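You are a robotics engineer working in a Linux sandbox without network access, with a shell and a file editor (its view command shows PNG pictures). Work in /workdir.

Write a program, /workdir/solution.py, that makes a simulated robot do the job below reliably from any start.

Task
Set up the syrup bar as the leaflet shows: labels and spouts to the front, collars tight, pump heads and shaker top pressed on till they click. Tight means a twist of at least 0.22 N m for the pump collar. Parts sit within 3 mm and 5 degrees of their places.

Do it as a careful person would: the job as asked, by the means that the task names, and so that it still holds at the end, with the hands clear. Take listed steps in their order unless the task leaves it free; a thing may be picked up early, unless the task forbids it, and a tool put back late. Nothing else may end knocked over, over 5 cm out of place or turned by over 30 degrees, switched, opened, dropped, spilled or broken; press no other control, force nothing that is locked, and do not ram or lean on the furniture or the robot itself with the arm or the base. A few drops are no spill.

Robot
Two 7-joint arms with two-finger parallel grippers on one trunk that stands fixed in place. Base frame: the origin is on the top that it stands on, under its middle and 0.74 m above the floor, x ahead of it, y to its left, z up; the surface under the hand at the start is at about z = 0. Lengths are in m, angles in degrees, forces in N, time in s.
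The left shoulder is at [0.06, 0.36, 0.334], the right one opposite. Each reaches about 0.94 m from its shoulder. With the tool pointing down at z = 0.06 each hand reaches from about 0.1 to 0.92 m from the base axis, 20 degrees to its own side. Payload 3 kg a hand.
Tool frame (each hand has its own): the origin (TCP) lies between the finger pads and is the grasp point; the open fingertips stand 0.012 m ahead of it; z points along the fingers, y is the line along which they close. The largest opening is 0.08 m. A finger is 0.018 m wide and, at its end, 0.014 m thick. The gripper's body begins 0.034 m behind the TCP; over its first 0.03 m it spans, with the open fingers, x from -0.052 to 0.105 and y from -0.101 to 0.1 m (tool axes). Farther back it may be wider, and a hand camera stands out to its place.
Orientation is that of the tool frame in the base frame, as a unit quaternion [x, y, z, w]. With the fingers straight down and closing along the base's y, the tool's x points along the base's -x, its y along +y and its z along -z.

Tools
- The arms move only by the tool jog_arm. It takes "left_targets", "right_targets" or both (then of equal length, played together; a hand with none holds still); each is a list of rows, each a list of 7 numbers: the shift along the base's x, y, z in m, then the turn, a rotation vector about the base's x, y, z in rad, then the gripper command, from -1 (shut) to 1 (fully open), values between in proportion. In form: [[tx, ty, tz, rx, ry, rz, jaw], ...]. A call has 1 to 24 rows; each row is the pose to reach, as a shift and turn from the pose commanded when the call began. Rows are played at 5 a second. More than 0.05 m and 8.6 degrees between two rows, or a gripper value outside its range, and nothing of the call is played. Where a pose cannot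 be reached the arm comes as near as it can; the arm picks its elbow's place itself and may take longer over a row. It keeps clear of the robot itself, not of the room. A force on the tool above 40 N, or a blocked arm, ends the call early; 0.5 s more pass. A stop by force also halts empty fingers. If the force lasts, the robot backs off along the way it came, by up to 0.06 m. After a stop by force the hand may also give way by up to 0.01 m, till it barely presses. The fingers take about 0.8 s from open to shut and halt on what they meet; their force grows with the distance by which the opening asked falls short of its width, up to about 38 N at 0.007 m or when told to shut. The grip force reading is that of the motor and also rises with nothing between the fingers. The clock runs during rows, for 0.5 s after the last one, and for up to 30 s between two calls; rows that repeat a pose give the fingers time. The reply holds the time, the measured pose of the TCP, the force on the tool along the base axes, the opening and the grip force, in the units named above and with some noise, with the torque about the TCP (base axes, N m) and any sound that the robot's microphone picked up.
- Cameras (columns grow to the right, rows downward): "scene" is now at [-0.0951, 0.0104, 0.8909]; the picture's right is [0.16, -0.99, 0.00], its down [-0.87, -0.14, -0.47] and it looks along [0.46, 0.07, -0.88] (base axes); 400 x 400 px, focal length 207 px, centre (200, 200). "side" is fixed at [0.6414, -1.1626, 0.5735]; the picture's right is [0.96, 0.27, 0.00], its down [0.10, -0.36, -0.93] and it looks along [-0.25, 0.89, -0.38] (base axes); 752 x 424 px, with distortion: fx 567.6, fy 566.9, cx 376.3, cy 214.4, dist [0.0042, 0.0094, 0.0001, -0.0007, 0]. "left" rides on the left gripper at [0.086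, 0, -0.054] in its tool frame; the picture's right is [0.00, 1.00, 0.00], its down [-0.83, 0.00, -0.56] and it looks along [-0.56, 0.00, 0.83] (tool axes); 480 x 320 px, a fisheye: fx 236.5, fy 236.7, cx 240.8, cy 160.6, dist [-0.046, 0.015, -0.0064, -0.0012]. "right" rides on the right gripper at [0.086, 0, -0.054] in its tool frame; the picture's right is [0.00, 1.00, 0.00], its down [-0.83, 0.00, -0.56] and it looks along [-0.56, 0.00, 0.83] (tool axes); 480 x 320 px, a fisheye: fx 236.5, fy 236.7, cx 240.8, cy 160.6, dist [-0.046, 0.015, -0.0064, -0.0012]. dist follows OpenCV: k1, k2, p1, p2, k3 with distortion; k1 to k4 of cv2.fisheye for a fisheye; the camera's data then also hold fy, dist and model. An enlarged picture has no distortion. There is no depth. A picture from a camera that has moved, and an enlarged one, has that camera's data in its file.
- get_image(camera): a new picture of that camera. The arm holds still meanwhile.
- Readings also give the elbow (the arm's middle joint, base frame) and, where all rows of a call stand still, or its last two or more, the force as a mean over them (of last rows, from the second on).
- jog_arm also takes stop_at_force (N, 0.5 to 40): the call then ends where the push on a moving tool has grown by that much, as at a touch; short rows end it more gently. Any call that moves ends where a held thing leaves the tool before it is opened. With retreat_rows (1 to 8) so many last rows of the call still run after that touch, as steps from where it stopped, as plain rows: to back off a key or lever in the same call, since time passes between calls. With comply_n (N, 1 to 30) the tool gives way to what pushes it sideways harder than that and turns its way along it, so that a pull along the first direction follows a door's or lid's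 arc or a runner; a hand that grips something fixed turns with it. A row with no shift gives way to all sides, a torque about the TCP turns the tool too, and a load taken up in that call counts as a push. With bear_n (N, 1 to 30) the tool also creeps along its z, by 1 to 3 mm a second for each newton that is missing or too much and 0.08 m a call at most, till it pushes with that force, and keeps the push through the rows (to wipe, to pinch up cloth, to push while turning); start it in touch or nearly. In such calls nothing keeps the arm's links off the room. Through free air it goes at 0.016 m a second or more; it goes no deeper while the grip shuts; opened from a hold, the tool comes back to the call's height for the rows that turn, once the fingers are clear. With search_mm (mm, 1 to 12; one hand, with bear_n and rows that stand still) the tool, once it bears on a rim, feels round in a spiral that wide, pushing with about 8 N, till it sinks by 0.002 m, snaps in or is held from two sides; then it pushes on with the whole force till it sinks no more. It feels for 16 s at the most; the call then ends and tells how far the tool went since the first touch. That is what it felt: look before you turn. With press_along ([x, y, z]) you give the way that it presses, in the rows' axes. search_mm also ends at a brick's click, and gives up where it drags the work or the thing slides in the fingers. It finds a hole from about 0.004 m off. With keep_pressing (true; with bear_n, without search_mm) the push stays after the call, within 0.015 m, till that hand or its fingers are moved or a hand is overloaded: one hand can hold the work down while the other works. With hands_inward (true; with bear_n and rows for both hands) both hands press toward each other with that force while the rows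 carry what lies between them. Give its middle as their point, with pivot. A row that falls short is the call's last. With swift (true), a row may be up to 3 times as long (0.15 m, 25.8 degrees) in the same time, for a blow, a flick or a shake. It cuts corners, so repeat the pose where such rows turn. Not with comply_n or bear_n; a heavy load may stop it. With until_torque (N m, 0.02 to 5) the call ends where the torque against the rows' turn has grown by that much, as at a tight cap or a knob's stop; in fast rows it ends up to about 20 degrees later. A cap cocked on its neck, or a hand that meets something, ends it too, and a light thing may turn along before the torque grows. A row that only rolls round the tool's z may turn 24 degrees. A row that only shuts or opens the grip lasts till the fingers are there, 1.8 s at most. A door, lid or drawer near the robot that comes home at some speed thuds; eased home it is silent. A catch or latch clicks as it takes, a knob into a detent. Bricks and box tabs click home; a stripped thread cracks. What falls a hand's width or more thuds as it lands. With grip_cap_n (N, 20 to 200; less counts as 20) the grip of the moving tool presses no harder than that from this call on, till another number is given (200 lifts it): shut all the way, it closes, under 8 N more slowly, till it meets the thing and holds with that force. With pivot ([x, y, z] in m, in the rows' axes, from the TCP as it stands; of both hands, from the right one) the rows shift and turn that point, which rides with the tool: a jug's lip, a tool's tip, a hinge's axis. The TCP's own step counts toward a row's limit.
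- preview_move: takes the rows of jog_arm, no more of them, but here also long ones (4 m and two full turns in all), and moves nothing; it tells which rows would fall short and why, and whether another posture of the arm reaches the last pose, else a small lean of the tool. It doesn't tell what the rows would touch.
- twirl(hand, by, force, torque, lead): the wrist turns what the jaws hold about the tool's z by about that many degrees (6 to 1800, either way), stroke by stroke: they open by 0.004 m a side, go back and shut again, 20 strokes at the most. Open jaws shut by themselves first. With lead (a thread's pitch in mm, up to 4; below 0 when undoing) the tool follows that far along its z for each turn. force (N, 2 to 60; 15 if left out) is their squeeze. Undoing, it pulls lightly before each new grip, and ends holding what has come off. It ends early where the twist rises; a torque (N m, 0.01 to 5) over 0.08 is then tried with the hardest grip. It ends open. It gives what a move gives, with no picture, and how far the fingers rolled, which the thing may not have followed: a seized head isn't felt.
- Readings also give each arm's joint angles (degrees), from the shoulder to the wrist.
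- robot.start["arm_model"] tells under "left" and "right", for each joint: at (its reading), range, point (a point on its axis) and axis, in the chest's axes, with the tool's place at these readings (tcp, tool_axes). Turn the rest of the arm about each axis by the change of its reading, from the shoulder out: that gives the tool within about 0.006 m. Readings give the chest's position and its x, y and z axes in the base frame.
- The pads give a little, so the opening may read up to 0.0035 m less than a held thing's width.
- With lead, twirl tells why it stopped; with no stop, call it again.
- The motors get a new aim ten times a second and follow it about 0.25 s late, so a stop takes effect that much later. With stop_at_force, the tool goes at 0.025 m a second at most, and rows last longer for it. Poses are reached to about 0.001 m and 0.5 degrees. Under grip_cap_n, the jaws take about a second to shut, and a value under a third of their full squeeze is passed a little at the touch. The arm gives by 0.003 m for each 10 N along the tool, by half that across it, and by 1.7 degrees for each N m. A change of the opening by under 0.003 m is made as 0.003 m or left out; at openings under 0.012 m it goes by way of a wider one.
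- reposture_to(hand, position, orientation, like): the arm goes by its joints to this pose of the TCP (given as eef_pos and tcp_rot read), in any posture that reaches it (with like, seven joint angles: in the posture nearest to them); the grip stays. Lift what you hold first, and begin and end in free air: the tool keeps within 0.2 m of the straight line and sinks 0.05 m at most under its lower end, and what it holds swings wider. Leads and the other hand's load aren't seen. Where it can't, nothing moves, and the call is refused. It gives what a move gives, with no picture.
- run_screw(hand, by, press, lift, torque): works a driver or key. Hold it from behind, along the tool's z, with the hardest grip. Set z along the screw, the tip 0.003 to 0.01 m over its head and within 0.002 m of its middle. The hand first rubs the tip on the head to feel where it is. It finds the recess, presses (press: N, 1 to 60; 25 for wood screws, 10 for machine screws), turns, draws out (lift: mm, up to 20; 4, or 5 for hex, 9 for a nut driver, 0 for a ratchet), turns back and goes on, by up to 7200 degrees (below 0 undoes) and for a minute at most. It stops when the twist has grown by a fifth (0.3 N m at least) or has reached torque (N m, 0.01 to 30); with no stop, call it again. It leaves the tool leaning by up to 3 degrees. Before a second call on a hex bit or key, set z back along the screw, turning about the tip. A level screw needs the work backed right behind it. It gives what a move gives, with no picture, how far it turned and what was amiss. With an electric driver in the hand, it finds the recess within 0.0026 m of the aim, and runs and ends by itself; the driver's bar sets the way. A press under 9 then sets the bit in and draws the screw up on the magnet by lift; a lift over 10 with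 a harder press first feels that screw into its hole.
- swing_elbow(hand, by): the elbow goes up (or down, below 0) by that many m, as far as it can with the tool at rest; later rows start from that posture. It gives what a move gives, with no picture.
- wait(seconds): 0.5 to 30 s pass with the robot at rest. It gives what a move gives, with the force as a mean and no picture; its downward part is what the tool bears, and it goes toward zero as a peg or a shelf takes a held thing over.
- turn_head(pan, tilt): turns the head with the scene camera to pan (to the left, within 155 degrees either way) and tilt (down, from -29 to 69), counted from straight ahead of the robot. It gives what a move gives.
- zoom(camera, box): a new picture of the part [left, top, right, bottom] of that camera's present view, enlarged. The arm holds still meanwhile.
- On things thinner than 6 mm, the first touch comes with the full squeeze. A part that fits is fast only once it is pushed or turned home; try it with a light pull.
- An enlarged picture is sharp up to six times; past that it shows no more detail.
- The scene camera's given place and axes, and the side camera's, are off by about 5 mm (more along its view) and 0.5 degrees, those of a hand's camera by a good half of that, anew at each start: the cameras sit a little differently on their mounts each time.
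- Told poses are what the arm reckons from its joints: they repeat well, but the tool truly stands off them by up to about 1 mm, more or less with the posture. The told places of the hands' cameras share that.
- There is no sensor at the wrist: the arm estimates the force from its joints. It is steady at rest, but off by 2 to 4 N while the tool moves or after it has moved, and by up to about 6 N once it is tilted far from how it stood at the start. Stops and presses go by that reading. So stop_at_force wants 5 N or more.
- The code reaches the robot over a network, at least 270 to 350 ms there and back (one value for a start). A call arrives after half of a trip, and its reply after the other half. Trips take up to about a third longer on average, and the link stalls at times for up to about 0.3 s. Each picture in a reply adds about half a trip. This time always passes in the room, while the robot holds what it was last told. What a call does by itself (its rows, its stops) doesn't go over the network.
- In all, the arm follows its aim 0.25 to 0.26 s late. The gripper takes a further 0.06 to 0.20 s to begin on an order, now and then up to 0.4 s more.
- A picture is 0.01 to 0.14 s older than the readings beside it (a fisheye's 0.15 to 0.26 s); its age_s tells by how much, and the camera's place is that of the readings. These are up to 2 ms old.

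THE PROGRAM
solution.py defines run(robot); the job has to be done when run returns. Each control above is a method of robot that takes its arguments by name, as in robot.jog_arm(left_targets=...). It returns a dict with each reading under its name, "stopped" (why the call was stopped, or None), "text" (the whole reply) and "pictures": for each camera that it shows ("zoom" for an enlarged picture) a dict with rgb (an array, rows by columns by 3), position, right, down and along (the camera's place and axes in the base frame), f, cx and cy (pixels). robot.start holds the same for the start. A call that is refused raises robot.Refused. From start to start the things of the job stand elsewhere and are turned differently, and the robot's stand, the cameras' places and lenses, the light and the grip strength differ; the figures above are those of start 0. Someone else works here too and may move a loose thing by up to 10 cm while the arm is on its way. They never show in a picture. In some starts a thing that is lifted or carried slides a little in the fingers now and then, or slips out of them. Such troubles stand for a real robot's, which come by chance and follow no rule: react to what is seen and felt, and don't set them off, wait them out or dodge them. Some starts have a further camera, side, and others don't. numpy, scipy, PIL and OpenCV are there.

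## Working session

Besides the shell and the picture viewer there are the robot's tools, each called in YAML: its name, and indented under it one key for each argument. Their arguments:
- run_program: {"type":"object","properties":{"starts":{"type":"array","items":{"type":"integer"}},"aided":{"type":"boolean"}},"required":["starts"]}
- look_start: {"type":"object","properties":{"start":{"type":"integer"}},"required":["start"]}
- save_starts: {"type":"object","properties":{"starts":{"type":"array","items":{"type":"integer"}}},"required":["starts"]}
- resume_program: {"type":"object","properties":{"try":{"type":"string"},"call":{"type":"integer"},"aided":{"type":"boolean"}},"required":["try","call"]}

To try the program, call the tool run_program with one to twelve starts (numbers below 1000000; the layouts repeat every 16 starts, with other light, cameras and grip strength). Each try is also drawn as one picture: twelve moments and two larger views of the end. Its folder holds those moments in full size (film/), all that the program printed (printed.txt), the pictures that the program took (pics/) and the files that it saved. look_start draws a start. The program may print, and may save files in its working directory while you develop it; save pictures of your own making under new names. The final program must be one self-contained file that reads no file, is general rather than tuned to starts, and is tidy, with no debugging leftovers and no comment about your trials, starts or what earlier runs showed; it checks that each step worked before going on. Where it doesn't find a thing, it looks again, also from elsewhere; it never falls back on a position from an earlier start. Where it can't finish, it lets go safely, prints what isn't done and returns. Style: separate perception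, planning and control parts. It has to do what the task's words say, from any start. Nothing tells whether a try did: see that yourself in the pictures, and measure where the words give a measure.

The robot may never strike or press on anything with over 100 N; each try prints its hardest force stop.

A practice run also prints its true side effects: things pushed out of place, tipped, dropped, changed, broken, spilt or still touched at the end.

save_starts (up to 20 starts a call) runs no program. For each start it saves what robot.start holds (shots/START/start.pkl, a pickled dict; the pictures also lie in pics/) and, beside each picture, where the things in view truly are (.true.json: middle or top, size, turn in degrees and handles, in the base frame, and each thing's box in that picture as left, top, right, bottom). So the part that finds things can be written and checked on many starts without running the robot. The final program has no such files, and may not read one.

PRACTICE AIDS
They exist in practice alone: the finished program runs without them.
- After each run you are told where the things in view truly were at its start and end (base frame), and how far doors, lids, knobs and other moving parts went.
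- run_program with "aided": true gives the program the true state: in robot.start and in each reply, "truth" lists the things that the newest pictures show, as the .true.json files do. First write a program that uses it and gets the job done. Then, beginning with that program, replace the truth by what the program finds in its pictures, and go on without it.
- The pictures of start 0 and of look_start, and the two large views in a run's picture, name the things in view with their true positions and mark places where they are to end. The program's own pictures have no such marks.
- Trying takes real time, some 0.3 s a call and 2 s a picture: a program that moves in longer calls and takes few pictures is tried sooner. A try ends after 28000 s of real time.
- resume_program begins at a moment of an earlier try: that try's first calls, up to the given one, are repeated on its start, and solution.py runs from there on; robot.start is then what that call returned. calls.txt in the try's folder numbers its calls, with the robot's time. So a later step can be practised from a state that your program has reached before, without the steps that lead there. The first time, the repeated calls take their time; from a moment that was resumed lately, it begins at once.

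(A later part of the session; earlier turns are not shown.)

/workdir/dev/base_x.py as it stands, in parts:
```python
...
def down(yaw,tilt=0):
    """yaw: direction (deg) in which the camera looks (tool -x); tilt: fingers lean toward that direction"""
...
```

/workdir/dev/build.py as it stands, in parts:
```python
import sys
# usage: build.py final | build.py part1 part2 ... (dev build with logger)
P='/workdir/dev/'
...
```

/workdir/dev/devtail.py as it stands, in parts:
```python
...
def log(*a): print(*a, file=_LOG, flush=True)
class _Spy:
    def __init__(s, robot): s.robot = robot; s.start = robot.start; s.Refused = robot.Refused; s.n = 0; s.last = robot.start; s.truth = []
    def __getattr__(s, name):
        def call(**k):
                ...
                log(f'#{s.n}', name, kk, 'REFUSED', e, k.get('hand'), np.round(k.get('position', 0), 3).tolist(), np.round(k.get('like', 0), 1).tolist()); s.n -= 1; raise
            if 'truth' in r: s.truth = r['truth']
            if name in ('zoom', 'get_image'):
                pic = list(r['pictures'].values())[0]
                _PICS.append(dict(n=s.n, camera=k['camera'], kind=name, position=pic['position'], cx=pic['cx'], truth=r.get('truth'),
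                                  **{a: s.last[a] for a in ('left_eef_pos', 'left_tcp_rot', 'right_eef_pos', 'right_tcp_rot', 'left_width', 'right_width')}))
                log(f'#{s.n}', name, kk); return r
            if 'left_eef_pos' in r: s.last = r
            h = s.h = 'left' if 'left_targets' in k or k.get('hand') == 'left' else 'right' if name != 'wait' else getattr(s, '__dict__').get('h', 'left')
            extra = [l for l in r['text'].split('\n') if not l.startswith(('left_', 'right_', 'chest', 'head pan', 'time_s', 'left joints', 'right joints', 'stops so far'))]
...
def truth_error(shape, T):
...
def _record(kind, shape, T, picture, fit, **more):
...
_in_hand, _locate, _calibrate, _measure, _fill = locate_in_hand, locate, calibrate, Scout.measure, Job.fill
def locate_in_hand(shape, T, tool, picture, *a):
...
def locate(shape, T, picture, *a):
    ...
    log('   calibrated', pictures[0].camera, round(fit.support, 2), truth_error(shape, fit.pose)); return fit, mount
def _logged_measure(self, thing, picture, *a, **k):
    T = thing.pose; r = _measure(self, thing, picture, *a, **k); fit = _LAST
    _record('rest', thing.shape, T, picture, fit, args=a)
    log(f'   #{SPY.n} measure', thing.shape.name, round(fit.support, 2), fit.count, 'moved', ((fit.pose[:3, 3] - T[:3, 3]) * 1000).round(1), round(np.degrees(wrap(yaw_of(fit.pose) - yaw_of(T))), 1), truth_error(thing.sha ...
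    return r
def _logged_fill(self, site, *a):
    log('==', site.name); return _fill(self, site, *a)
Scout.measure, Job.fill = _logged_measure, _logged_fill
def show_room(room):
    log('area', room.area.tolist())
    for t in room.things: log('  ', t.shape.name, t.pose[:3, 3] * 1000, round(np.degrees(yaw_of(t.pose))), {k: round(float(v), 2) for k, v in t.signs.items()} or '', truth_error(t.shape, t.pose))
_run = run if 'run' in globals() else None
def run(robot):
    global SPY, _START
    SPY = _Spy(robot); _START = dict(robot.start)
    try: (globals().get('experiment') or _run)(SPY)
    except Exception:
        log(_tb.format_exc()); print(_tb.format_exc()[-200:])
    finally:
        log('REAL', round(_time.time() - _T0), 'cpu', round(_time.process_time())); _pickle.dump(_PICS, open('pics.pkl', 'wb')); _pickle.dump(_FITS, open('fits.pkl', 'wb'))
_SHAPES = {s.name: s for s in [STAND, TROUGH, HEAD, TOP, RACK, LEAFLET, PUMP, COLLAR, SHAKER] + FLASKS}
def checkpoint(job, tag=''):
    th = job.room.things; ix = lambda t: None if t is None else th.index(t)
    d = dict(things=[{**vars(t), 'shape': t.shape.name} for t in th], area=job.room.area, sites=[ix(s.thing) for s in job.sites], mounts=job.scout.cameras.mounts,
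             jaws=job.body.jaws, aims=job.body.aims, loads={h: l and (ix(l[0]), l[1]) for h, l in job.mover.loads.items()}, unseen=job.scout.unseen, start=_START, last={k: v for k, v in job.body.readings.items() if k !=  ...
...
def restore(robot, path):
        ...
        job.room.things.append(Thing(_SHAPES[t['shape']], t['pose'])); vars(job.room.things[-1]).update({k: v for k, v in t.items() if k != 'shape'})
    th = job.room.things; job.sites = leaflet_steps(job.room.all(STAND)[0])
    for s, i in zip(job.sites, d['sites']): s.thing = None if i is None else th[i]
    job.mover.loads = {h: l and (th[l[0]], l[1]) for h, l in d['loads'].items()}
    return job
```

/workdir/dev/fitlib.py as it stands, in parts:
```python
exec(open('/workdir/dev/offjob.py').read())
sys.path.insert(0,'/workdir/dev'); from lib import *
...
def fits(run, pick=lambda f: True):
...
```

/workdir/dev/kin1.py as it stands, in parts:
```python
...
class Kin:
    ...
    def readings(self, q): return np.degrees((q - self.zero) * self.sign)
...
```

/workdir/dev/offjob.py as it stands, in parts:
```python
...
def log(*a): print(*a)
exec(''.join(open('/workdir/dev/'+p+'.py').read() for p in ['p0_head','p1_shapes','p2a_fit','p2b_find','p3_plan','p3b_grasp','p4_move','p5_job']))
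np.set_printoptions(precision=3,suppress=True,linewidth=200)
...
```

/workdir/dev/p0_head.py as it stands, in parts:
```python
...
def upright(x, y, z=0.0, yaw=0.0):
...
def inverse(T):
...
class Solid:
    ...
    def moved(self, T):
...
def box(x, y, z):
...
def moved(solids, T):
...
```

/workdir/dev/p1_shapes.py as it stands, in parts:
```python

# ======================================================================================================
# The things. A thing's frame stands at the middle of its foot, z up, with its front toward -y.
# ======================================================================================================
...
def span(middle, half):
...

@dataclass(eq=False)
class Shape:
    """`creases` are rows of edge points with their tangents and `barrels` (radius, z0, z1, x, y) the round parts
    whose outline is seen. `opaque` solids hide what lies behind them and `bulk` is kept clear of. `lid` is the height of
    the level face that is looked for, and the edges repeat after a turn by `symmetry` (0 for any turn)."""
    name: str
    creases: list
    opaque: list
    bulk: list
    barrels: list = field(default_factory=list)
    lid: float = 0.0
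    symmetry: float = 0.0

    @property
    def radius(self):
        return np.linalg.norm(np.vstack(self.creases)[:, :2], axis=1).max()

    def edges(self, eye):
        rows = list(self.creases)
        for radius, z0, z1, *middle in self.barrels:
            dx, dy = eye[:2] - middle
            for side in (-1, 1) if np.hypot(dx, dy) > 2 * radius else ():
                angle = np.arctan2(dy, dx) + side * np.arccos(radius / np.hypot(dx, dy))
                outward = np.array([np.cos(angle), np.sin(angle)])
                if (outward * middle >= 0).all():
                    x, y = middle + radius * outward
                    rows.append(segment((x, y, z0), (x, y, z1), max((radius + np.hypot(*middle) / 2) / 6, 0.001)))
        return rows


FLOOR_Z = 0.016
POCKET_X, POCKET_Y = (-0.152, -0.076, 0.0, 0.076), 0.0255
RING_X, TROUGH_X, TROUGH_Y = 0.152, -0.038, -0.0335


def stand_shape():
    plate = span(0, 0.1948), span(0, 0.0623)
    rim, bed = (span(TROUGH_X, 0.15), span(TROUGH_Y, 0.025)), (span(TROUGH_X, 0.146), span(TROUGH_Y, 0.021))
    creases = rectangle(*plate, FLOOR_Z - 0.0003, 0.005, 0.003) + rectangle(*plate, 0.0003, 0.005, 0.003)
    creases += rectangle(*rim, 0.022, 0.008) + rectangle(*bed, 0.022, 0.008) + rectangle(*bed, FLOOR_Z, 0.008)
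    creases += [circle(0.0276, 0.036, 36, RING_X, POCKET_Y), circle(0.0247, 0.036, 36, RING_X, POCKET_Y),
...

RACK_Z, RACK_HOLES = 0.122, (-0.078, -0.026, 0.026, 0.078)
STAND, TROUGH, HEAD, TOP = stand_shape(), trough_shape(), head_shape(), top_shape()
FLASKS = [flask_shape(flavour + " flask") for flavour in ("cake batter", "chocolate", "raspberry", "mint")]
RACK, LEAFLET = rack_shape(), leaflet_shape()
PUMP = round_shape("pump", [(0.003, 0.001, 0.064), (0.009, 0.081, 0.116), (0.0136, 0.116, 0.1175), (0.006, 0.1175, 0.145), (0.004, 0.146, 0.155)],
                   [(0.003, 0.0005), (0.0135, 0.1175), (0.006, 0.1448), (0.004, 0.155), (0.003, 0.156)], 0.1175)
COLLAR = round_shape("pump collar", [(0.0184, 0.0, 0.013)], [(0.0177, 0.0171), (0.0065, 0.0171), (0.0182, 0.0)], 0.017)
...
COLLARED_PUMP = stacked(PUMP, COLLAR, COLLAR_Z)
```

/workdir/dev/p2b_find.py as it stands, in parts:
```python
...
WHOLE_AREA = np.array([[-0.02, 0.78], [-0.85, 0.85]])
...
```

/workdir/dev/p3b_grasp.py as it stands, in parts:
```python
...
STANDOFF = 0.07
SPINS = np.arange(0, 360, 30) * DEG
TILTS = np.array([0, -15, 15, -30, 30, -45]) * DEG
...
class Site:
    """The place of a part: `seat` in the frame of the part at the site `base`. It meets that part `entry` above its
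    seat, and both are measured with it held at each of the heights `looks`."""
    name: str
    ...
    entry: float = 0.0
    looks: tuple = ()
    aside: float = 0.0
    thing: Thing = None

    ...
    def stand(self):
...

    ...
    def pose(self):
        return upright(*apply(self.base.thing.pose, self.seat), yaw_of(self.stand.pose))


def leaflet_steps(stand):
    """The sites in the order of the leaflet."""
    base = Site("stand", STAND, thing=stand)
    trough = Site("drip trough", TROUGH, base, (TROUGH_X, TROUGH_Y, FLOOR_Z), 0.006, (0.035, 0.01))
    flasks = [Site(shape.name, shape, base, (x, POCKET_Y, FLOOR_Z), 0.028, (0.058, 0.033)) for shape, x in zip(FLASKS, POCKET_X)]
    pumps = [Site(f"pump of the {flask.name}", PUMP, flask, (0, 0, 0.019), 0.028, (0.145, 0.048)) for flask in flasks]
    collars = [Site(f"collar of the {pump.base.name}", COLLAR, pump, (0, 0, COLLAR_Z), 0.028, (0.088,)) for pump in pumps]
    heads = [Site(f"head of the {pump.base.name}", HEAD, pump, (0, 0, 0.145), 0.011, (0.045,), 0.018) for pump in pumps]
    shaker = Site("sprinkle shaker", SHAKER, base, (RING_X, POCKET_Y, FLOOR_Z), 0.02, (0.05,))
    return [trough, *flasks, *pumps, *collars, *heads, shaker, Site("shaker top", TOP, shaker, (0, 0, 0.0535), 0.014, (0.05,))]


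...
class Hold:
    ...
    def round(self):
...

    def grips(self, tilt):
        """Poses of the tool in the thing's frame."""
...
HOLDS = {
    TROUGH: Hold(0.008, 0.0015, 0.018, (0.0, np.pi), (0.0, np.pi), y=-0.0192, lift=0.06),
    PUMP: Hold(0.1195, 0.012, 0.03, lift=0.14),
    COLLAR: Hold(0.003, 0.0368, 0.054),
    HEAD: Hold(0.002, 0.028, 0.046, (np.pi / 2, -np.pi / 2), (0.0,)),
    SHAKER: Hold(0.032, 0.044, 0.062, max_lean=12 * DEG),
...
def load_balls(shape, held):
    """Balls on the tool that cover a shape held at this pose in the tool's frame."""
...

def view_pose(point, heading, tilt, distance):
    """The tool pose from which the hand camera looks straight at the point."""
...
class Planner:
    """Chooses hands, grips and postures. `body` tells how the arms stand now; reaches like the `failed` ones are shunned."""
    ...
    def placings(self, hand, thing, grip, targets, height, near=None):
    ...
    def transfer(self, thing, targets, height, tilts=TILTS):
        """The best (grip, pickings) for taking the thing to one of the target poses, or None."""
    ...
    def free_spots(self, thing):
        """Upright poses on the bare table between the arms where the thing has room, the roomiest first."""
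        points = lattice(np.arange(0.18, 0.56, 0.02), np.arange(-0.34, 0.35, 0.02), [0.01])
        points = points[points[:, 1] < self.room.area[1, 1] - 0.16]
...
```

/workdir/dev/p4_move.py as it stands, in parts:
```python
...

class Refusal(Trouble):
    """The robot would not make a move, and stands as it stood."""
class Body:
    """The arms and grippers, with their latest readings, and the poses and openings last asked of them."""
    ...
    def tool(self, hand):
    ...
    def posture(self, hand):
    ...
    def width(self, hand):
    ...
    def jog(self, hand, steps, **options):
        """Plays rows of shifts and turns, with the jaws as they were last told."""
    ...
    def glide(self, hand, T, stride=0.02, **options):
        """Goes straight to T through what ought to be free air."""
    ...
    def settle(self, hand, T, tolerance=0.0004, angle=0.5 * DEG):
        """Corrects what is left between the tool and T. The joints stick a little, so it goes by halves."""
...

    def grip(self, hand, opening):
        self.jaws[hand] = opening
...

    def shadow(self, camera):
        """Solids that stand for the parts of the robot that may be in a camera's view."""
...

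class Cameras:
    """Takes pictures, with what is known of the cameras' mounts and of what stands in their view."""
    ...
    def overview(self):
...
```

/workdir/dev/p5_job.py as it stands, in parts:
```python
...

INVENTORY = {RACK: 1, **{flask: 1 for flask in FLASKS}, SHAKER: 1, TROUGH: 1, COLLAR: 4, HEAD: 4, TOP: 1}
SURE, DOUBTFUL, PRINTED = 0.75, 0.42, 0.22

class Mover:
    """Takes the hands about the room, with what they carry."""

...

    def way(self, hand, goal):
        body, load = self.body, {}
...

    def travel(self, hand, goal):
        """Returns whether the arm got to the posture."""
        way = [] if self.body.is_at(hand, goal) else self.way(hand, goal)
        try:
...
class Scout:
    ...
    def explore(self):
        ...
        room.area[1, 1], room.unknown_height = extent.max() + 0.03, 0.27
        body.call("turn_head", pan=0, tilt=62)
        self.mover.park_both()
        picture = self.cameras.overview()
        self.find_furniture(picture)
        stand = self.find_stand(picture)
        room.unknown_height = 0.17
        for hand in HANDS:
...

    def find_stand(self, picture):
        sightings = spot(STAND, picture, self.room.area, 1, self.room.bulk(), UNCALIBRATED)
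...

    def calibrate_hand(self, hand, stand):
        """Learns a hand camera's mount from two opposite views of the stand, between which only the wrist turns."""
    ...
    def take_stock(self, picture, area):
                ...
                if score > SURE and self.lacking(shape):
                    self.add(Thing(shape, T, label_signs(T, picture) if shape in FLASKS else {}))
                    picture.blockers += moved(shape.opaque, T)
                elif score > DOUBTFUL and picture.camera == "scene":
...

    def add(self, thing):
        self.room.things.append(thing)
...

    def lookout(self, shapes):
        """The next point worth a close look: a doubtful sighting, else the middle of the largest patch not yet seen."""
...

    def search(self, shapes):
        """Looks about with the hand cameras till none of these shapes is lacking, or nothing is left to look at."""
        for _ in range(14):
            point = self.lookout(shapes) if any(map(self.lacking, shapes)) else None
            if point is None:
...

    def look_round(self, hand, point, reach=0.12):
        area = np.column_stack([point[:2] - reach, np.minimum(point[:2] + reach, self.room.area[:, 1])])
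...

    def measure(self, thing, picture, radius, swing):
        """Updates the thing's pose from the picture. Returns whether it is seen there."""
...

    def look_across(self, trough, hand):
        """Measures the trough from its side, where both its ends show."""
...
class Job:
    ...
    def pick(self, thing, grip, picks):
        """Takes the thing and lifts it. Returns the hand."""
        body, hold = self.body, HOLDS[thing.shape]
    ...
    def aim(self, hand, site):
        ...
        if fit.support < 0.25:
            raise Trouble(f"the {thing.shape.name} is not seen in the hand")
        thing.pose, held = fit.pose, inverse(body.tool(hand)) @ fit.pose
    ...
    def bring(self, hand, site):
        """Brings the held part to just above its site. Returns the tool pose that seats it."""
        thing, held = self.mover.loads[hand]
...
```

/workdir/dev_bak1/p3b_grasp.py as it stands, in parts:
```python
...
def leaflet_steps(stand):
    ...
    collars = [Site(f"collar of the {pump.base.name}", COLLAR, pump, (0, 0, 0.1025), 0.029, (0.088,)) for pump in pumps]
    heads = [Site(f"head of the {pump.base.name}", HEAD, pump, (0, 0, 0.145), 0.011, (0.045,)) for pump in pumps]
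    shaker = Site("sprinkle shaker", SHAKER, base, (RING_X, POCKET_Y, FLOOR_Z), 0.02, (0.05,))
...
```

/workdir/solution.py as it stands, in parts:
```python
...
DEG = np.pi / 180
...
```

```bash
cd /workdir; python3 - <<'E'
p='dev/p3b_grasp.py'; s=open(p).read()
old=s[s.index('@dataclass(eq=False)\nclass Thing'):s.index('@dataclass(eq=False)\nclass Site')]
new='''@dataclass(eq=False)
class Thing:
    """`signs` tells for the faces of a flask seen so far how much each looks like its label; `carrier` is the thing
    that this one sits in or on."""
    shape: Shape
    pose: np.ndarray
    signs: dict = field(default_factory=dict)
    carrier: "Thing" = None
    placed: bool = False


class Room:
    """The table's area between the walls, the things on it, those that are not where they were, and the height up
    to which unknown things may stand."""

    def __init__(self):
        self.area, self.things, self.lost, self.unknown_height = WHOLE_AREA.copy(), [], [], 0.0

    def bulk(self, without=()):
        return [solid for thing in self.things if thing not in without for solid in moved(thing.shape.bulk, thing.pose)]

    def blockers(self, without=()):
        return [solid for thing in self.things if thing not in without for solid in moved(thing.shape.opaque, thing.pose)]

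    def solids(self, without=()):
        far, left = self.area[:, 1]
        return [box((-1, 2), (-2, 2), (-1, self.unknown_height)), box((far, 2), (-2, 2), (-1, 3)),
                box((-1, 2), (left, 2), (-1, 3))] + self.bulk(without)

    def all(self, shape):
        return [thing for thing in self.things if thing.shape is shape]

    def pile(self, thing):
        """The thing with all that it carries."""
        return [thing] + [part for rider in self.things + self.lost if rider.carrier is thing for part in self.pile(rider)]

    def move(self, thing, T):
        change = T @ inverse(thing.pose)
        for part in self.pile(thing):
            part.pose = change @ part.pose

    def lose(self, thing):
        pile = self.pile(thing)
        self.lost += [part for part in pile if part in self.things]
        self.things = [part for part in self.things if part not in pile]

    def add(self, shape, T):
        """Enters a thing that has been found; a lost one comes back with what it carried."""
        thing = next((thing for thing in self.lost if thing.shape is shape), None)
        if thing is None:
            thing = Thing(shape, T)
            self.things += [thing] + [Thing(PUMP, T @ upright(x, 0, RACKED_Z), carrier=thing) for x in RACK_HOLES if shape is RACK]
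            return thing
        if shape is RACK and T[:3, 0] @ thing.pose[:3, 0] < 0:
            T = T @ upright(0, 0, 0, np.pi)
        self.move(thing, T)
        self.things += self.pile(thing)
        self.lost = [part for part in self.lost if part not in self.things]
        return thing


'''
s=s.replace(old,new)
s=s.replace("    aside: float = 0.0\n","").replace(", 0.011, (0.045,), 0.018)",", 0.011, (0.045,))")
open(p,'w').write(s)
p='dev/p1_shapes.py'; s=open(p).read()
s=s.replace("RACK_Z, RACK_HOLES = 0.122, (-0.078, -0.026, 0.026, 0.078)","RACK_Z, RACKED_Z, RACK_HOLES = 0.122, 0.006, (-0.078, -0.026, 0.026, 0.078)")
open(p,'w').write(s)
E
grep -n "truth" dev/base_x.py | head; python3 - <<'E'
import json
d=json.load(open('/workdir/shots/0/pics/000_scene.true.json'))
print(d.keys())
for t in d['things']: print(t)
E
cat runs/019_start0/printed.txt | head -30; ls runs/019_start0
```

```text
dict_keys(['time_s', 'things'])
{'name': 'syrup stand', 'centre': [0.432, 0.036, 0.022], 'size': [0.39, 0.125, 0.044], 'yaw': -90.0, 'tilt': 0, 'foot_top_z': [0.0, 0.044], 'box': [173, 172, 255, 208]}
{'name': 'drip trough', 'centre': [0.323, 0.049, 0.01], 'size': [0.29, 0.04, 0.02], 'yaw': -90.0, 'tilt': 0, 'foot_top_z': [0.0, 0.02], 'box': [177, 201, 240, 219]}
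{'name': 'cake batter syrup flask', 'centre': [0.605, 0.294, 0.068], 'size': [0.05, 0.05, 0.135], 'yaw': 87.0, 'tilt': 0, 'foot_top_z': [0.0, 0.135], 'box': [163, 138, 177, 162]}
{'name': 'pump', 'centre': [0.488, -0.254, 0.084], 'size': [0.027, 0.027, 0.156], 'yaw': -92.0, 'tilt': 0, 'foot_top_z': [0.006, 0.162], 'box': [273, 170, 286, 189]}
{'name': 'chocolate syrup flask', 'centre': [0.335, 0.304, 0.068], 'size': [0.05, 0.05, 0.135], 'yaw': 155.0, 'tilt': 0, 'foot_top_z': [0.0, 0.135], 'box': [145, 184, 164, 207]}
{'name': 'pump', 'centre': [0.486, -0.306, 0.084], 'size': [0.027, 0.027, 0.156], 'yaw': -92.0, 'tilt': 0, 'foot_top_z': [0.006, 0.162], 'box': [284, 171, 298, 191]}
{'name': 'raspberry syrup flask', 'centre': [0.313, 0.541, 0.068], 'size': [0.05, 0.05, 0.135], 'yaw': 54.0, 'tilt': 0, 'foot_top_z': [0.0, 0.135], 'box': [93, 181, 116, 204]}
{'name': 'pump', 'centre': [0.485, -0.358, 0.084], 'size': [0.027, 0.027, 0.156], 'yaw': -92.0, 'tilt': 0, 'foot_top_z': [0.006, 0.162], 'box': [295, 173, 311, 193]}
{'name': 'mint syrup flask', 'centre': [0.101, 0.201, 0.068], 'size': [0.05, 0.05, 0.135], 'yaw': -18.0, 'tilt': 0, 'foot_top_z': [0.0, 0.135], 'box': [153, 237, 174, 259]}
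{'name': 'pump', 'centre': [0.483, -0.41, 0.084], 'size': [0.027, 0.027, 0.156], 'yaw': -92.0, 'tilt': 0, 'foot_top_z': [0.006, 0.162], 'box': [306, 175, 323, 194]}
{'name': 'sprinkle shaker', 'centre': [0.418, 0.443, 0.034], 'size': [0.044, 0.044, 0.068], 'yaw': -180.0, 'tilt': 0, 'foot_top_z': [0.0, 0.068], 'box': [127, 172, 139, 186]}
{'name': 'pump collar', 'centre': [0.208, -0.178, 0.009], 'size': [0.037, 0.037, 0.017], 'yaw': -122.0, 'tilt': 0, 'foot_top_z': [0.0, 0.017], 'box': [252, 236, 261, 246]}
{'name': 'pump head', 'centre': [0.353, -0.217, 0.011], 'size': [0.028, 0.069, 0.021], 'yaw': -10.0, 'tilt': 0, 'foot_top_z': [0.0, 0.021], 'box': [258, 207, 274, 215]}
{'name': 'pump collar', 'centre': [0.258, -0.303, 0.009], 'size': [0.037, 0.037, 0.017], 'yaw': -68.0, 'tilt': 0, 'foot_top_z': [0.0, 0.017], 'box': [281, 230, 291, 239]}
{'name': 'pump head', 'centre': [0.384, -0.378, 0.011], 'size': [0.028, 0.069, 0.021], 'yaw': 140.0, 'tilt': 0, 'foot_top_z': [0.0, 0.021], 'box': [295, 205, 309, 218]}
{'name': 'pump collar', 'centre': [0.179, -0.299, 0.009], 'size': [0.037, 0.037, 0.017], 'yaw': -75.0, 'tilt': 0, 'foot_top_z': [0.0, 0.017], 'box': [280, 247, 290, 257]}
g
    seated = self.aim(hand, site)
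  File "solution.py", line 1631, in aim
    raise Trouble(f"the {base.shape.name} is not where it was")
<run_path>.Trouble: the sprinkle shaker is not where it was

calls.txt
cp_368.pkl
cp_382.pkl
film
film.png
fits.pkl
log.txt
pics
pics.pkl
printed.txt
solution.py
```

```bash
cd /workdir; python3 - <<'E'
s=open('dev/p5_job.py').read()
scout=s[:s.index('# ======================================================================================================\n# Control, part 3')].rstrip()+'\n'
scout=scout.replace('''class Mover:
    """Takes''','''class Missing(Trouble):
    def __init__(self, thing):
        super().__init__(f"the {thing.shape.name} is not where it was")
        self.thing = thing


class Mover:
    """Takes''')
scout=scout.replace("INVENTORY = {RACK: 1,","INVENTORY = {STAND: 1, RACK: 1,")
scout=scout.replace('''        body.call("turn_head", pan=0, tilt=62)
        self.mover.park_both()
        picture = self.cameras.overview()
        self.find_furniture(picture)
        stand = self.find_stand(picture)
''','''        self.mover.park_both()
        stand = self.find_stand()
''')
old=scout[scout.index('    def find_stand(self'):scout.index('    def calibrate_hand')]
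scout=scout.replace(old,'''    def find_stand(self):
        for pan, tilt in ((0, 62), (15, 56), (-15, 56)):
            self.body.call("turn_head", pan=pan, tilt=tilt)
            picture, self.room.things = self.cameras.overview(), []
            self.find_furniture(picture)
            for score, T in spot(STAND, picture, self.room.area, 1, self.room.bulk(), UNCALIBRATED):
                if score > DOUBTFUL:
                    return self.room.add(STAND, upright(*T[:2, 3], 0, yaw_of(T)))
        raise Trouble("the stand is not to be seen")

''')
scout=scout.replace('''                    self.add(Thing(shape, T, label_signs(T, picture) if shape in FLASKS else {}))
''','''                    self.room.add(shape, upright(*T[:2, 3], 0, yaw_of(T))).signs = label_signs(T, picture) if shape in FLASKS else {}
''')
old=scout[scout.index('    def add(self, thing):'):scout.index('    def lookout')]
scout=scout.replace(old,'')
scout=scout.replace("def lookout(self, shapes):","def lookout(self):").replace("self.lookout(shapes)","self.lookout()")
scout=scout.replace("def search(self, shapes):","def search(self, shapes, looks=14):").replace("for _ in range(14):","for _ in range(looks):")
scout=scout.replace('''    def look_round(self''','''    def find(self, shape):
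        """Looks for a lacking thing: first round the place where it was lost, then all over the table."""
        room = self.room
        room.unknown_height = max(solid.frame[2, 3] + solid.half[2] for solid in (PUMP if shape is RACK else shape).bulk) + 0.01
        for thing in room.lost:
            self.doubts.append((1.0, thing.shape, thing.pose))
            self.unseen |= np.linalg.norm(self.ground[:, :2] - thing.pose[:2, 3], axis=1) < 0.13
        try:
            self.search([shape], 2)
            for _ in range(2):
                if self.lacking(shape):
                    self.mover.park_both()
                    self.take_stock(self.cameras.overview(), room.area)
                    self.search([shape], 10)
                    self.unseen |= bool(self.lacking(shape))
        finally:
            room.unknown_height = 0.0
        if self.lacking(shape):
            raise Trouble(f"a {shape.name} is not to be found")

    def look_round(self''')
old=scout[scout.index('    def measure(self'):scout.index('    def look_across')]
scout=scout.replace(old,'''    def looks_of(self, thing):
        """The shape that a thing shows: a pump's collar counts as a part of it."""
        return COLLARED_PUMP if thing.shape is PUMP and len(self.room.pile(thing)) > 1 else thing.shape

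    def measure(self, thing, picture, radius, swing):
        """Updates the thing's pose from the picture."""
        fit = locate(self.looks_of(thing), thing.pose, picture, radius, swing)
        if fit.support < 0.3 or fit.count < 40:
            raise Missing(thing)
        measured = upright(*fit.pose[:2, 3], thing.pose[2, 3], yaw_of(fit.pose))
        if thing.shape is TROUGH and abs(picture.pose[:3, 0] @ thing.pose[:3, 0]) < 0.7:
            measured = measured @ upright((inverse(measured) @ thing.pose)[0, 3], 0)
        self.room.move(thing, measured)
        if thing.shape in FLASKS:
            for quarter, sign in label_signs(measured, picture).items():
                thing.signs[quarter] = max(sign, thing.signs.get(quarter, 0))

    def inspect(self, hand, thing, radius=0.012, swing=6 * DEG):
        """Measures a thing in a close-up of its own."""
        points = apply(thing.pose, thing.shape.points)
        self.measure(thing, self.cameras.closeup(hand, points, radius + 0.004, [thing]), radius, swing)

    def inspect_load(self, hand, site=None):
        """Measures how the hand holds its part, and in the same picture where the base of its site stands."""
        tool, (thing, held) = self.body.tool(hand), self.mover.loads[hand]
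        points, shown = apply(tool @ held, thing.shape.points), [thing]
        if site:
            base = site.base.thing
            there = apply(base.pose, base.shape.points)
            points = np.vstack([points, there[np.linalg.norm(there - site.pose[:3, 3], axis=1) < (0.06 if base.shape is PUMP else 0.16)]])
            shown += self.room.pile(base) if base.shape is PUMP else [base]
        picture = self.cameras.closeup(hand, points, 0.008, shown)
        fit = locate_in_hand(thing.shape, tool @ held, tool, picture)
        if fit.support < 0.25:
            raise Trouble(f"the {thing.shape.name} is not seen in the hand")
        thing.pose, self.mover.loads[hand] = fit.pose, (thing, inverse(tool) @ fit.pose)
        if site:
            picture.blockers += moved(thing.shape.bulk + thing.shape.opaque, thing.pose)
            self.measure(base, picture, 0.005, 1 * DEG if base.shape is STAND else 4 * DEG)

    def look_past_load(self, hand, base):
        """Shifts the hand, where that is needed for its camera to see the base past the part that it holds."""
        tool, (thing, held) = self.body.aims[hand], self.mover.loads[hand]
        side, space, lens = tool[:3, 1], self.mover.space(hand), self.cameras.lenses[hand]
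        riding = self.body.hand_shadow(hand) + moved(thing.shape.opaque, tool @ held)
        shifts = [0 * side, 0.018 * side, -0.018 * side] + [distance * np.cross(side, UP) for distance in (0.02, 0.04, 0.06)]
        counts = np.zeros(len(shifts))
        for k, shift in enumerate(shifts):
            if k == 0 or np.isfinite(space.rate(self.body.posture(hand)[None], [shifted(tool, shift / 2), shifted(tool, shift)])[0]):
                lens.pose = shifted(tool, shift) @ CAMERA_ON_TOOL
                lens.blockers = moved(riding, pose(shift)) + self.room.blockers([thing] + self.room.pile(base))
                counts[k] = len(Outline(self.looks_of(base), base.pose, lens).points)
        choice = np.argmax(counts >= 0.75 * counts.max())
        if choice:
            self.body.glide(hand, shifted(tool, shifts[choice]))

''')
old=scout[scout.index('    def way(self, hand, goal):'):scout.index('    def travel(')]
scout=scout.replace(old,'''    def space(self, hand):
        body, load = self.body, {}
        if self.loads[hand]:
            thing, held = self.loads[hand]
            load = dict(without=[thing], load=load_balls(thing.shape, held), max_lean=HOLDS[thing.shape].max_lean)
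        return self.planner.space(hand, body.posture(OTHER[hand]), opening=body.width(hand), **load)

''').replace("else self.way(hand, goal)","else self.space(hand).way(self.body.posture(hand), goal)")
open('dev/p5_scout.py','w').write(scout)

p='dev/p1_shapes.py'; s=open(p).read()
s=s.replace('''    @property
    def radius(self):
        return np.linalg.norm(np.vstack(self.creases)[:, :2], axis=1).max()
''','''    @property
    def points(self):
        return np.vstack(self.creases)[:, :3]

    @property
    def radius(self):
        return np.linalg.norm(self.points[:, :2], axis=1).max()
''')
open(p,'w').write(s)

p='dev/p4_move.py'; s=open(p).read()
old=s[s.index('    def shadow(self, camera):'):s.index('class Cameras')]
s=s.replace(old,'''    def hand_shadow(self, hand):
        """Solids that stand for a hand's palm and fingers in the view of its own camera."""
        solids, inner = [box(span(0, 0.02), span(0, 0.1), (-0.1, -0.034))], self.width(hand) / 2
        for side in (-1, 1):
            solids += [box(span(0, 0.0095), sorted((side * inner, side * (inner + 0.016))), (-0.009, 0.012)),
                       box(span(0, 0.0115), sorted((side * (inner + 0.002), side * (inner + 0.027))), (-0.04, -0.009))]
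        return moved(solids, self.tool(hand))

    def shadow(self, camera):
        """Solids that stand for the parts of the robot that may be in a camera's view."""
        arms = [solid for hand in HANDS for solid in arm_shadow(self.arms[hand], self.posture(hand), 5 if hand == camera else 8)]
        return HEAD_POST[:2] + arms + (self.hand_shadow(camera) if camera in HANDS else [])


''')
s=s.replace('''    def grip(self, hand, opening):''','''    def push_down(self, hand, travel, force):
        """Goes down slowly by `travel` and by what the arm then gives, or till it presses with the force."""
        self.move(hand, raised(self.aims[hand], -travel - 0.003 - GIVE * force), 0.002, stop_at_force=force)

    def feel_for_hole(self, hand, force=12):
        self.jog(hand, np.zeros((3, 6)), bear_n=force, search_mm=4, press_along=[0, 0, -1])
        self.jog(hand, [[0, 0, GIVE * force / 2, 0, 0, 0]])

    def twirl(self, hand, **arguments):
        reply = self.call("twirl", hand=hand, **arguments)
        self.aims[hand], self.jaws[hand] = self.tool(hand), self.width(hand)
        return reply

    def heard(self, *sounds):
        return any(sound in line for line in self.readings["text"].splitlines() if line.startswith("heard") for sound in sounds)

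    def grip(self, hand, opening):''')
s=s.replace('''class Refusal(Trouble):''','''GIVE = 0.0006


class Refusal(Trouble):''')
open(p,'w').write(s)

p='dev/p3b_grasp.py'; s=open(p).read()
s=s.replace('''It meets that part `entry` above its
    seat, and both are measured with it held at each of the heights `looks`."""''','''It meets that part `entry` above its
    seat, a light push brings it down to `rest`, and both are measured with it held at each of the heights `looks`."""''')
s=s.replace("    looks: tuple = ()\n","    looks: tuple = ()\n    rest: float = 0.0\n")
s=s.replace("0.028, (0.088,))","0.028, (0.088,), 0.0145)").replace("0.011, (0.045,))","0.011, (0.045,), 0.0075)").replace("0.014, (0.05,))]","0.014, (0.05,), 0.008)]")
s=s.replace('''        return upright(*apply(self.base.thing.pose, self.seat), yaw_of(self.stand.pose))
''','''        return upright(*apply(self.base.thing.pose, self.seat), yaw_of(self.stand.pose))

    @property
    def targets(self):
        """The poses that are right for the part."""
        return [self.pose @ upright(0, 0, 0, spin) for spin in (SPINS if HOLDS[self.shape].round else [0.0])]
''')
s=s.replace('''    def grips(self, tilt):''','''    def fits(self, width):
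        """Whether jaws that are shut down to this width hold the thing."""
        return max(self.width / 2, self.width - 0.005) < width < self.width + 0.004

    def grips(self, tilt):''')
s=s.replace('''        """Upright poses on the bare table between the arms where the thing has room, the roomiest first."""
''','''        """Upright poses where the thing can be put by, the roomiest first: on the bare table between the arms, or
        for a pump in its rack."""
        if thing.shape is PUMP:
            holes = [rack.pose @ upright(x, 0, RACKED_Z) for rack in self.room.all(RACK) for x in RACK_HOLES]
            return [T for T in holes if all(apart(T, pump.pose) > 0.02 for pump in self.room.all(PUMP) if pump is not thing)]
''')
open(p,'w').write(s)
E
git -C /workdir status >/dev/null 2>&1; rm dev/p5_job.py
cat > dev/p6_job.py <<'E'


# ======================================================================================================
# Control, part 3: handling the parts
# ======================================================================================================

THREAD_TRAVEL, THREAD_PITCH_MM, COLLAR_TORQUE = 0.0065, 3.3, 0.4


class Hands:
    """The skills. `retreats` holds for each hand the pose in free air that it goes back to when a step fails."""

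    def __init__(self, body, room, planner, mover, scout):
        self.body, self.room, self.planner, self.mover, self.scout = body, room, planner, mover, scout
        self.loads, self.retreats = mover.loads, {}

    def straddle(self, thing, picks):
        """Brings the open jaws round the thing. Returns the hand."""
        body, hold, hand, planned = self.body, HOLDS[thing.shape], picks[0].hand, thing.pose
        if thing.shape is TROUGH:
            self.scout.look_across(thing, hand)
        reach = self.mover.go(picks)
        body.grip(hand, hold.opening)

        def grasp():
            if hold.round:
                return shifted(reach.path[1], thing.pose[:3, 3] - planned[:3, 3])
            return thing.pose @ inverse(planned) @ reach.path[1]

        self.scout.inspect(hand, thing)
        self.retreats[hand] = backed(grasp(), STANDOFF)
        self.planner.failed.append(reach)
        body.glide(hand, backed(grasp(), STANDOFF - 0.02))
        body.glide(hand, grasp(), stop_at_force=10)
        self.planner.failed.pop()
        self.scout.inspect(hand, thing, 0.003, 2 * DEG)
        body.settle(hand, grasp(), 0.0006)
        return hand

    def grasp(self, hand, thing, grip):
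        held = inverse(self.body.tool(hand)) @ thing.pose
        if thing.shape is TROUGH and held[0, 0] * grip[0, 0] < 0:
            held = held @ upright(0, 0, 0, np.pi)
        self.body.grip(hand, 0.0)
        if not HOLDS[thing.shape].fits(self.body.width(hand)):
            self.body.grip(hand, HOLDS[thing.shape].opening)
            raise Trouble(f"the jaws did not close on the {thing.shape.name}")
        self.loads[hand], thing.carrier = (thing, held), None

    def pick(self, thing, grip, picks):
        """Takes the thing and lifts it. Returns the hand."""
        hand = self.straddle(thing, picks)
        self.grasp(hand, thing, grip)
        self.retreats[hand] = raised(self.body.aims[hand], HOLDS[thing.shape].lift)
        self.body.glide(hand, self.retreats[hand], 0.015)
        del self.retreats[hand]
        return hand

    def seating(self, hand, target):
        """The tool pose that puts the held part at the target; a round one may keep its turn."""
        thing, held = self.loads[hand]
        if HOLDS[thing.shape].round:
            target = upright(*target[:3, 3], yaw_of(self.body.tool(hand) @ held))
        return target @ inverse(held)

    def carry(self, hand, targets, height):
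        """Takes the held part to this height above one of the targets, and returns that one."""
        thing, held = self.loads[hand]
        reach = self.mover.go(self.planner.placings(hand, thing, inverse(held), targets, height))
        self.retreats[hand] = reach.path[0]
        return reach.path[1] @ held

    def bring(self, hand, site):
        """Brings the held part to just above its site. Returns the tool pose that seats it."""
        self.carry(hand, site.targets, site.looks[0])
        if site.base.shape is not STAND:
            self.scout.look_past_load(hand, site.base.thing)
        for height, lower in zip(site.looks, site.looks[1:] + (site.entry + 0.003,)):
            self.scout.inspect_load(hand, site)
            seated = self.seating(hand, site.pose)
            self.body.glide(hand, raised(seated, height))
            self.retreats[hand] = raised(seated, site.looks[0])
            self.body.glide(hand, raised(seated, lower), stop_at_force=8)
        self.body.settle(hand, raised(seated, lower), 0.0004, 0.2 * DEG if site.shape is TROUGH else 0.6 * DEG)
        return seated

    def above(self, hand, T):
        return self.body.tool(hand)[2, 3] - T[2, 3]

    def push(self, hand, seated, force):
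        self.body.push_down(hand, self.above(hand, seated), force)
        if not self.holds(hand):
            raise Trouble("the part slipped from the fingers")

    def lower(self, hand, site, seated):
        """Lowers the part into its site as far as a light push takes it."""
        self.push(hand, seated, 7)
        if self.above(hand, seated) > site.rest + 0.0015:
            self.push(hand, seated, 11)
        if self.above(hand, seated) > (site.rest + site.entry) / 2:
            self.body.feel_for_hole(hand)
        if self.above(hand, seated) > site.rest + 0.002:
            raise Trouble(f"the {site.name} does not go in")

    def press(self, hand, seated):
        """Presses the held part down. Returns whether it clicked."""
        for force in (22, 32):
            self.push(hand, seated, force)
            if self.body.heard("snap", "click"):
                return True
        return False

    def screw(self, hand, site):
        """Turns the collar between the open jaws down its thread. Returns whether it became tight."""
        body, lowest = self.body, site.pose[2, 3] + 0.0205
        body.glide(hand, raised(body.aims[hand], lowest + THREAD_TRAVEL + 0.0015 - body.tool(hand)[2, 3]), stop_at_force=8)
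        turned = 0
        for _ in range(3):
            lead = np.clip((body.tool(hand)[2, 3] - lowest) * 400, 0.2, THREAD_PITCH_MM)
            reply = body.twirl(hand, by=900, force=22, torque=COLLAR_TORQUE, lead=float(lead))
            turned += reply["fingers rolled"]
            if "torque asked for" in (reply["stopped"] or ""):
                return turned > 500
        return False

    def holds(self, hand):
        return bool(self.loads[hand]) and HOLDS[self.loads[hand][0].shape].fits(self.body.width(hand))

    def let_go(self, hand, opening=None):
        thing, held = self.loads[hand]
        T = self.body.tool(hand) @ held
        self.body.grip(hand, opening or HOLDS[thing.shape].opening)
        self.loads[hand], self.retreats[hand] = None, backed(self.body.tool(hand), STANDOFF)
        thing.pose = upright(*T[:3, 3], yaw_of(T))

    def withdraw(self, hand):
        if hand in self.retreats:
            self.body.glide(hand, self.retreats.pop(hand))

    def put_by(self, hand, spots):
        """Sets the held part down at one of the free spots."""
        thing = self.loads[hand][0]
        height = HOLDS[thing.shape].lift
        target = self.carry(hand, turned_poses(spots), height)
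        self.scout.inspect_load(hand)
        seated = self.seating(hand, upright(*target[:3, 3], yaw_of(target)))
        self.body.glide(hand, raised(seated, height))
        self.body.glide(hand, raised(seated, 0.012), stop_at_force=8)
        self.push(hand, seated, 7)
        self.let_go(hand)
        thing.pose[2, 3], thing.carrier = target[2, 3], self.room.all(RACK)[0] if thing.shape is PUMP else None
        self.withdraw(hand)

    def recover(self):
        """After a failed step: notes what has fallen, and brings the hands back into free air."""
        for hand in HANDS:
            if self.loads[hand] and not self.holds(hand):
                thing, self.loads[hand] = self.loads[hand][0], None
                thing.pose = upright(*self.body.tool(hand)[:2, 3])
                self.room.lose(thing)
            if hand in self.retreats:
                self.body.move(hand, self.retreats.pop(hand))


# ======================================================================================================
# Control, part 4: the job
# ======================================================================================================

ATTEMPTS = 8


class Job:
    def __init__(self, robot):
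        self.body, self.room = Body(robot), Room()
        self.planner = Planner(self.body, self.room)
        self.mover = Mover(self.body, self.planner)
        self.scout = Scout(self.body, self.room, self.planner, self.mover)
        self.hands = Hands(self.body, self.room, self.planner, self.mover, self.scout)
        self.sites = []

    def loose(self, site):
        """The parts that could go to the site, the nearest first."""
        for shape in dict.fromkeys(thing.shape for thing in self.room.lost if thing.shape is not PUMP):
            if self.scout.lacking(shape):
                self.scout.find(shape)
        if all(thing.placed for thing in self.room.all(site.shape)):
            self.scout.find(RACK if site.shape is PUMP else site.shape)
        return sorted((thing for thing in self.room.all(site.shape) if not thing.placed), key=lambda thing: apart(thing.pose, site.pose))

    def fetch(self, site):
        """Picks up a part for the site, by way of a free spot where no one grip serves. Returns the hand."""
        for _ in range(3):
            things = self.loose(site)
            if site.shape in FLASKS:
                self.scout.read_label(things[0])
            for thing in things:
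                plan = self.planner.transfer(thing, site.targets, site.looks[0], TILTS[:1] if site.shape is COLLAR else TILTS)
                if plan:
                    return self.hands.pick(thing, *plan)
            self.relay(things)
        raise Trouble(f"the {site.shape.name} can't be taken to its place")

    def relay(self, things):
        for thing in things:
            for spot in self.planner.free_spots(thing)[:5]:
                plan = self.planner.transfer(thing, turned_poses([spot]), HOLDS[thing.shape].lift)
                if plan:
                    return self.hands.put_by(self.hands.pick(thing, *plan), [spot])
        raise Trouble(f"the {site_name(things)} is out of reach")

    def mount(self, site):
        hands = self.hands
        hand = next((hand for hand in HANDS if hands.loads[hand]), None) or self.fetch(site)
        thing = hands.loads[hand][0]
        seated = hands.bring(hand, site)
        hands.lower(hand, site, seated)
        fast = hands.press(hand, seated) if site.shape in (HEAD, TOP) else True
        hands.let_go(hand, 0.046 if site.shape is COLLAR else None)
        site.thing, thing.carrier, thing.placed = thing, site.base.thing, True
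        thing.pose = upright(*site.pose[:3, 3], yaw_of(thing.pose))
        if site.shape is COLLAR:
            fast = hands.screw(hand, site)
            hands.retreats[hand] = backed(self.body.tool(hand), STANDOFF)
        hands.withdraw(hand)
        self.check(hand, site, fast)

    def check(self, hand, site, fast):
        try:
            self.scout.inspect(hand, site.thing, 0.005)
        except Missing:
            print("not seen", site.name)
        if not fast:
            print("not fast", site.name)

    def fill(self, site):
        for attempt in range(ATTEMPTS):
            try:
                return self.mount(site)
            except Trouble as trouble:
                self.note(site, trouble)
                self.hands.recover()
                if isinstance(trouble, Missing) and not trouble.thing.placed and trouble.thing.shape is not STAND:
                    self.room.lose(trouble.thing.carrier or trouble.thing)
        raise Trouble(f"the {site.name} could not be fitted")

    def note(self, site, trouble):
        print(f"{site.name}: {trouble}")


def run(robot):
    job = Job(robot)
    job.sites = leaflet_steps(job.scout.explore())
    for site in job.sites:
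        job.fill(site)
    job.mover.park_both()
E
sed -i 's/{site_name(things)}/{things[0].shape.name}/' dev/p6_job.py
python3 - <<'E'
p='/workdir/dev/p3b_grasp.py'; s=open(p).read()
s=s.replace('''def view_pose(''','''def turned_poses(poses):
    return [T @ upright(0, 0, 0, spin) for T in poses for spin in SPINS]


def view_pose(''')
s=s.replace('''        return [self.pose @ upright(0, 0, 0, spin) for spin in (SPINS if HOLDS[self.shape].round else [0.0])]''','''        return turned_poses([self.pose]) if HOLDS[self.shape].round else [self.pose]''')
open(p,'w').write(s)
for p in ('build.py','offjob.py'):
    s=open('/workdir/dev/'+p).read().replace("'p5_job'","'p5_scout','p6_job'"); open('/workdir/dev/'+p,'w').write(s)
p='/workdir/dev/devtail.py'; s=open(p).read()
old=s[s.index('def _logged_measure'):s.index('def show_room')]
s=s.replace(old,'''def _logged_measure(self, thing, picture, *a, **k):
    T = thing.pose
    try: return _measure(self, thing, picture, *a, **k)
    finally:
        fit = _LAST; _record('rest', thing.shape, T, picture, fit, args=a, looks=self.looks_of(thing) is not thing.shape, placed=thing.placed)
        log(f'   #{SPY.n} measure', thing.shape.name, round(fit.support, 2), fit.count, 'moved', ((fit.pose[:3, 3] - T[:3, 3]) * 1000).round(1), round(np.degrees(wrap(yaw_of(fit.pose) - yaw_of(T))), 1), truth_error(thing.shape, fit.pose))
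def _logged_fill(self, site, *a):
    log('==', site.name); checkpoint(self)
    if site is self.sites[0]: show_room(self.room)
    r = _fill(self, site, *a)
    log('   done', site.name, [(t['name'][:11], t['centre'], t['yaw'], t['tilt']) for t in SPY.truth if np.linalg.norm(t['centre'][:2] - site.pose[:2, 3]) < .03 and 'stand' not in t['name']]); return r
_print = print
def print(*a, **k):
    if not k: log('!!', *a)
    _print(*a, **k)
_add = Room.add
def _logged_add(self, shape, T):
    log(f'   #{SPY.n} found', shape.name, (T[:3, 3] * 1000).round(), truth_error(shape, T)); return _add(self, shape, T)
Scout.measure, Job.fill, Room.add = _logged_measure, _logged_fill, _logged_add
''')
s=s.replace("th = job.room.things; ix = lambda t: None if t is None else th.index(t)","th = job.room.things + job.room.lost; ix = lambda t: None if t is None else th.index(t)")
s=s.replace("'shape': t.shape.name} for t in th], area","'shape': t.shape.name, 'carrier': ix(t.carrier)} for t in th], lost=len(job.room.lost), area")
s=s.replace("    th = job.room.things; job.sites = leaflet_steps(job.room.all(STAND)[0])\n","    th = job.room.things; job.sites = leaflet_steps(job.room.all(STAND)[0])\n    for t in th: t.carrier = None if t.carrier is None else th[t.carrier]\n    k = len(th) - d['lost']; job.room.things, job.room.lost = th[:k], th[k:]\n")
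s=s.replace("job.mover.loads = {h: l and (th[l[0]], l[1]) for h, l in d['loads'].items()}","job.mover.loads.update({h: l and (th[l[0]], l[1]) for h, l in d['loads'].items()})")
s=s.replace("            if 'truth' in r: s.truth = r['truth']\n","""            if 'truth' in r:
                s.truth = r['truth']
                for t in s.truth:
                    old = s.known.setdefault(t['name'], [])
                    if not any(np.linalg.norm(np.subtract(t['centre'], c)) < .008 for c in old):
                        if s.n > 30 and (t['foot_top_z'][0] < .012 or t['tilt'] > 15): log(f'   #{s.n} TRUTH new place', t['name'], t['centre'], t['yaw'], t['tilt'])
                        old.append(t['centre'])
""").replace("s.truth = []\n","s.truth = []; s.known = {}\n",1)
open(p,'w').write(s)
p='/workdir/dev/offjob.py'; s=open(p).read()
s=s.replace("    th = job.room.things; job.sites = leaflet_steps(job.room.all(STAND)[0])\n","    th = job.room.things; job.sites = leaflet_steps(job.room.all(STAND)[0])\n    for t in th: t.carrier = None if t.carrier is None else th[t.carrier]\n    k = len(th) - d['lost']; job.room.things, job.room.lost = th[:k], th[k:]\n")
s=s.replace("job.mover.loads = {h: l and (th[l[0]], l[1]) for h, l in d['loads'].items()}","job.mover.loads.update({h: l and (th[l[0]], l[1]) for h, l in d['loads'].items()})")
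open(p,'w').write(s)
E
python3 dev/build.py dev; python3 -m pyflakes solution.py 2>/dev/null | head; python3 -c "import solution" ; rm -f log.txt; grep -n "def print" -A3 solution.py
```

```text
2023:def print(*a, **k):
2024-    if not k: log('!!', *a)
2025-    _print(*a, **k)
2026-_add = Room.add
```

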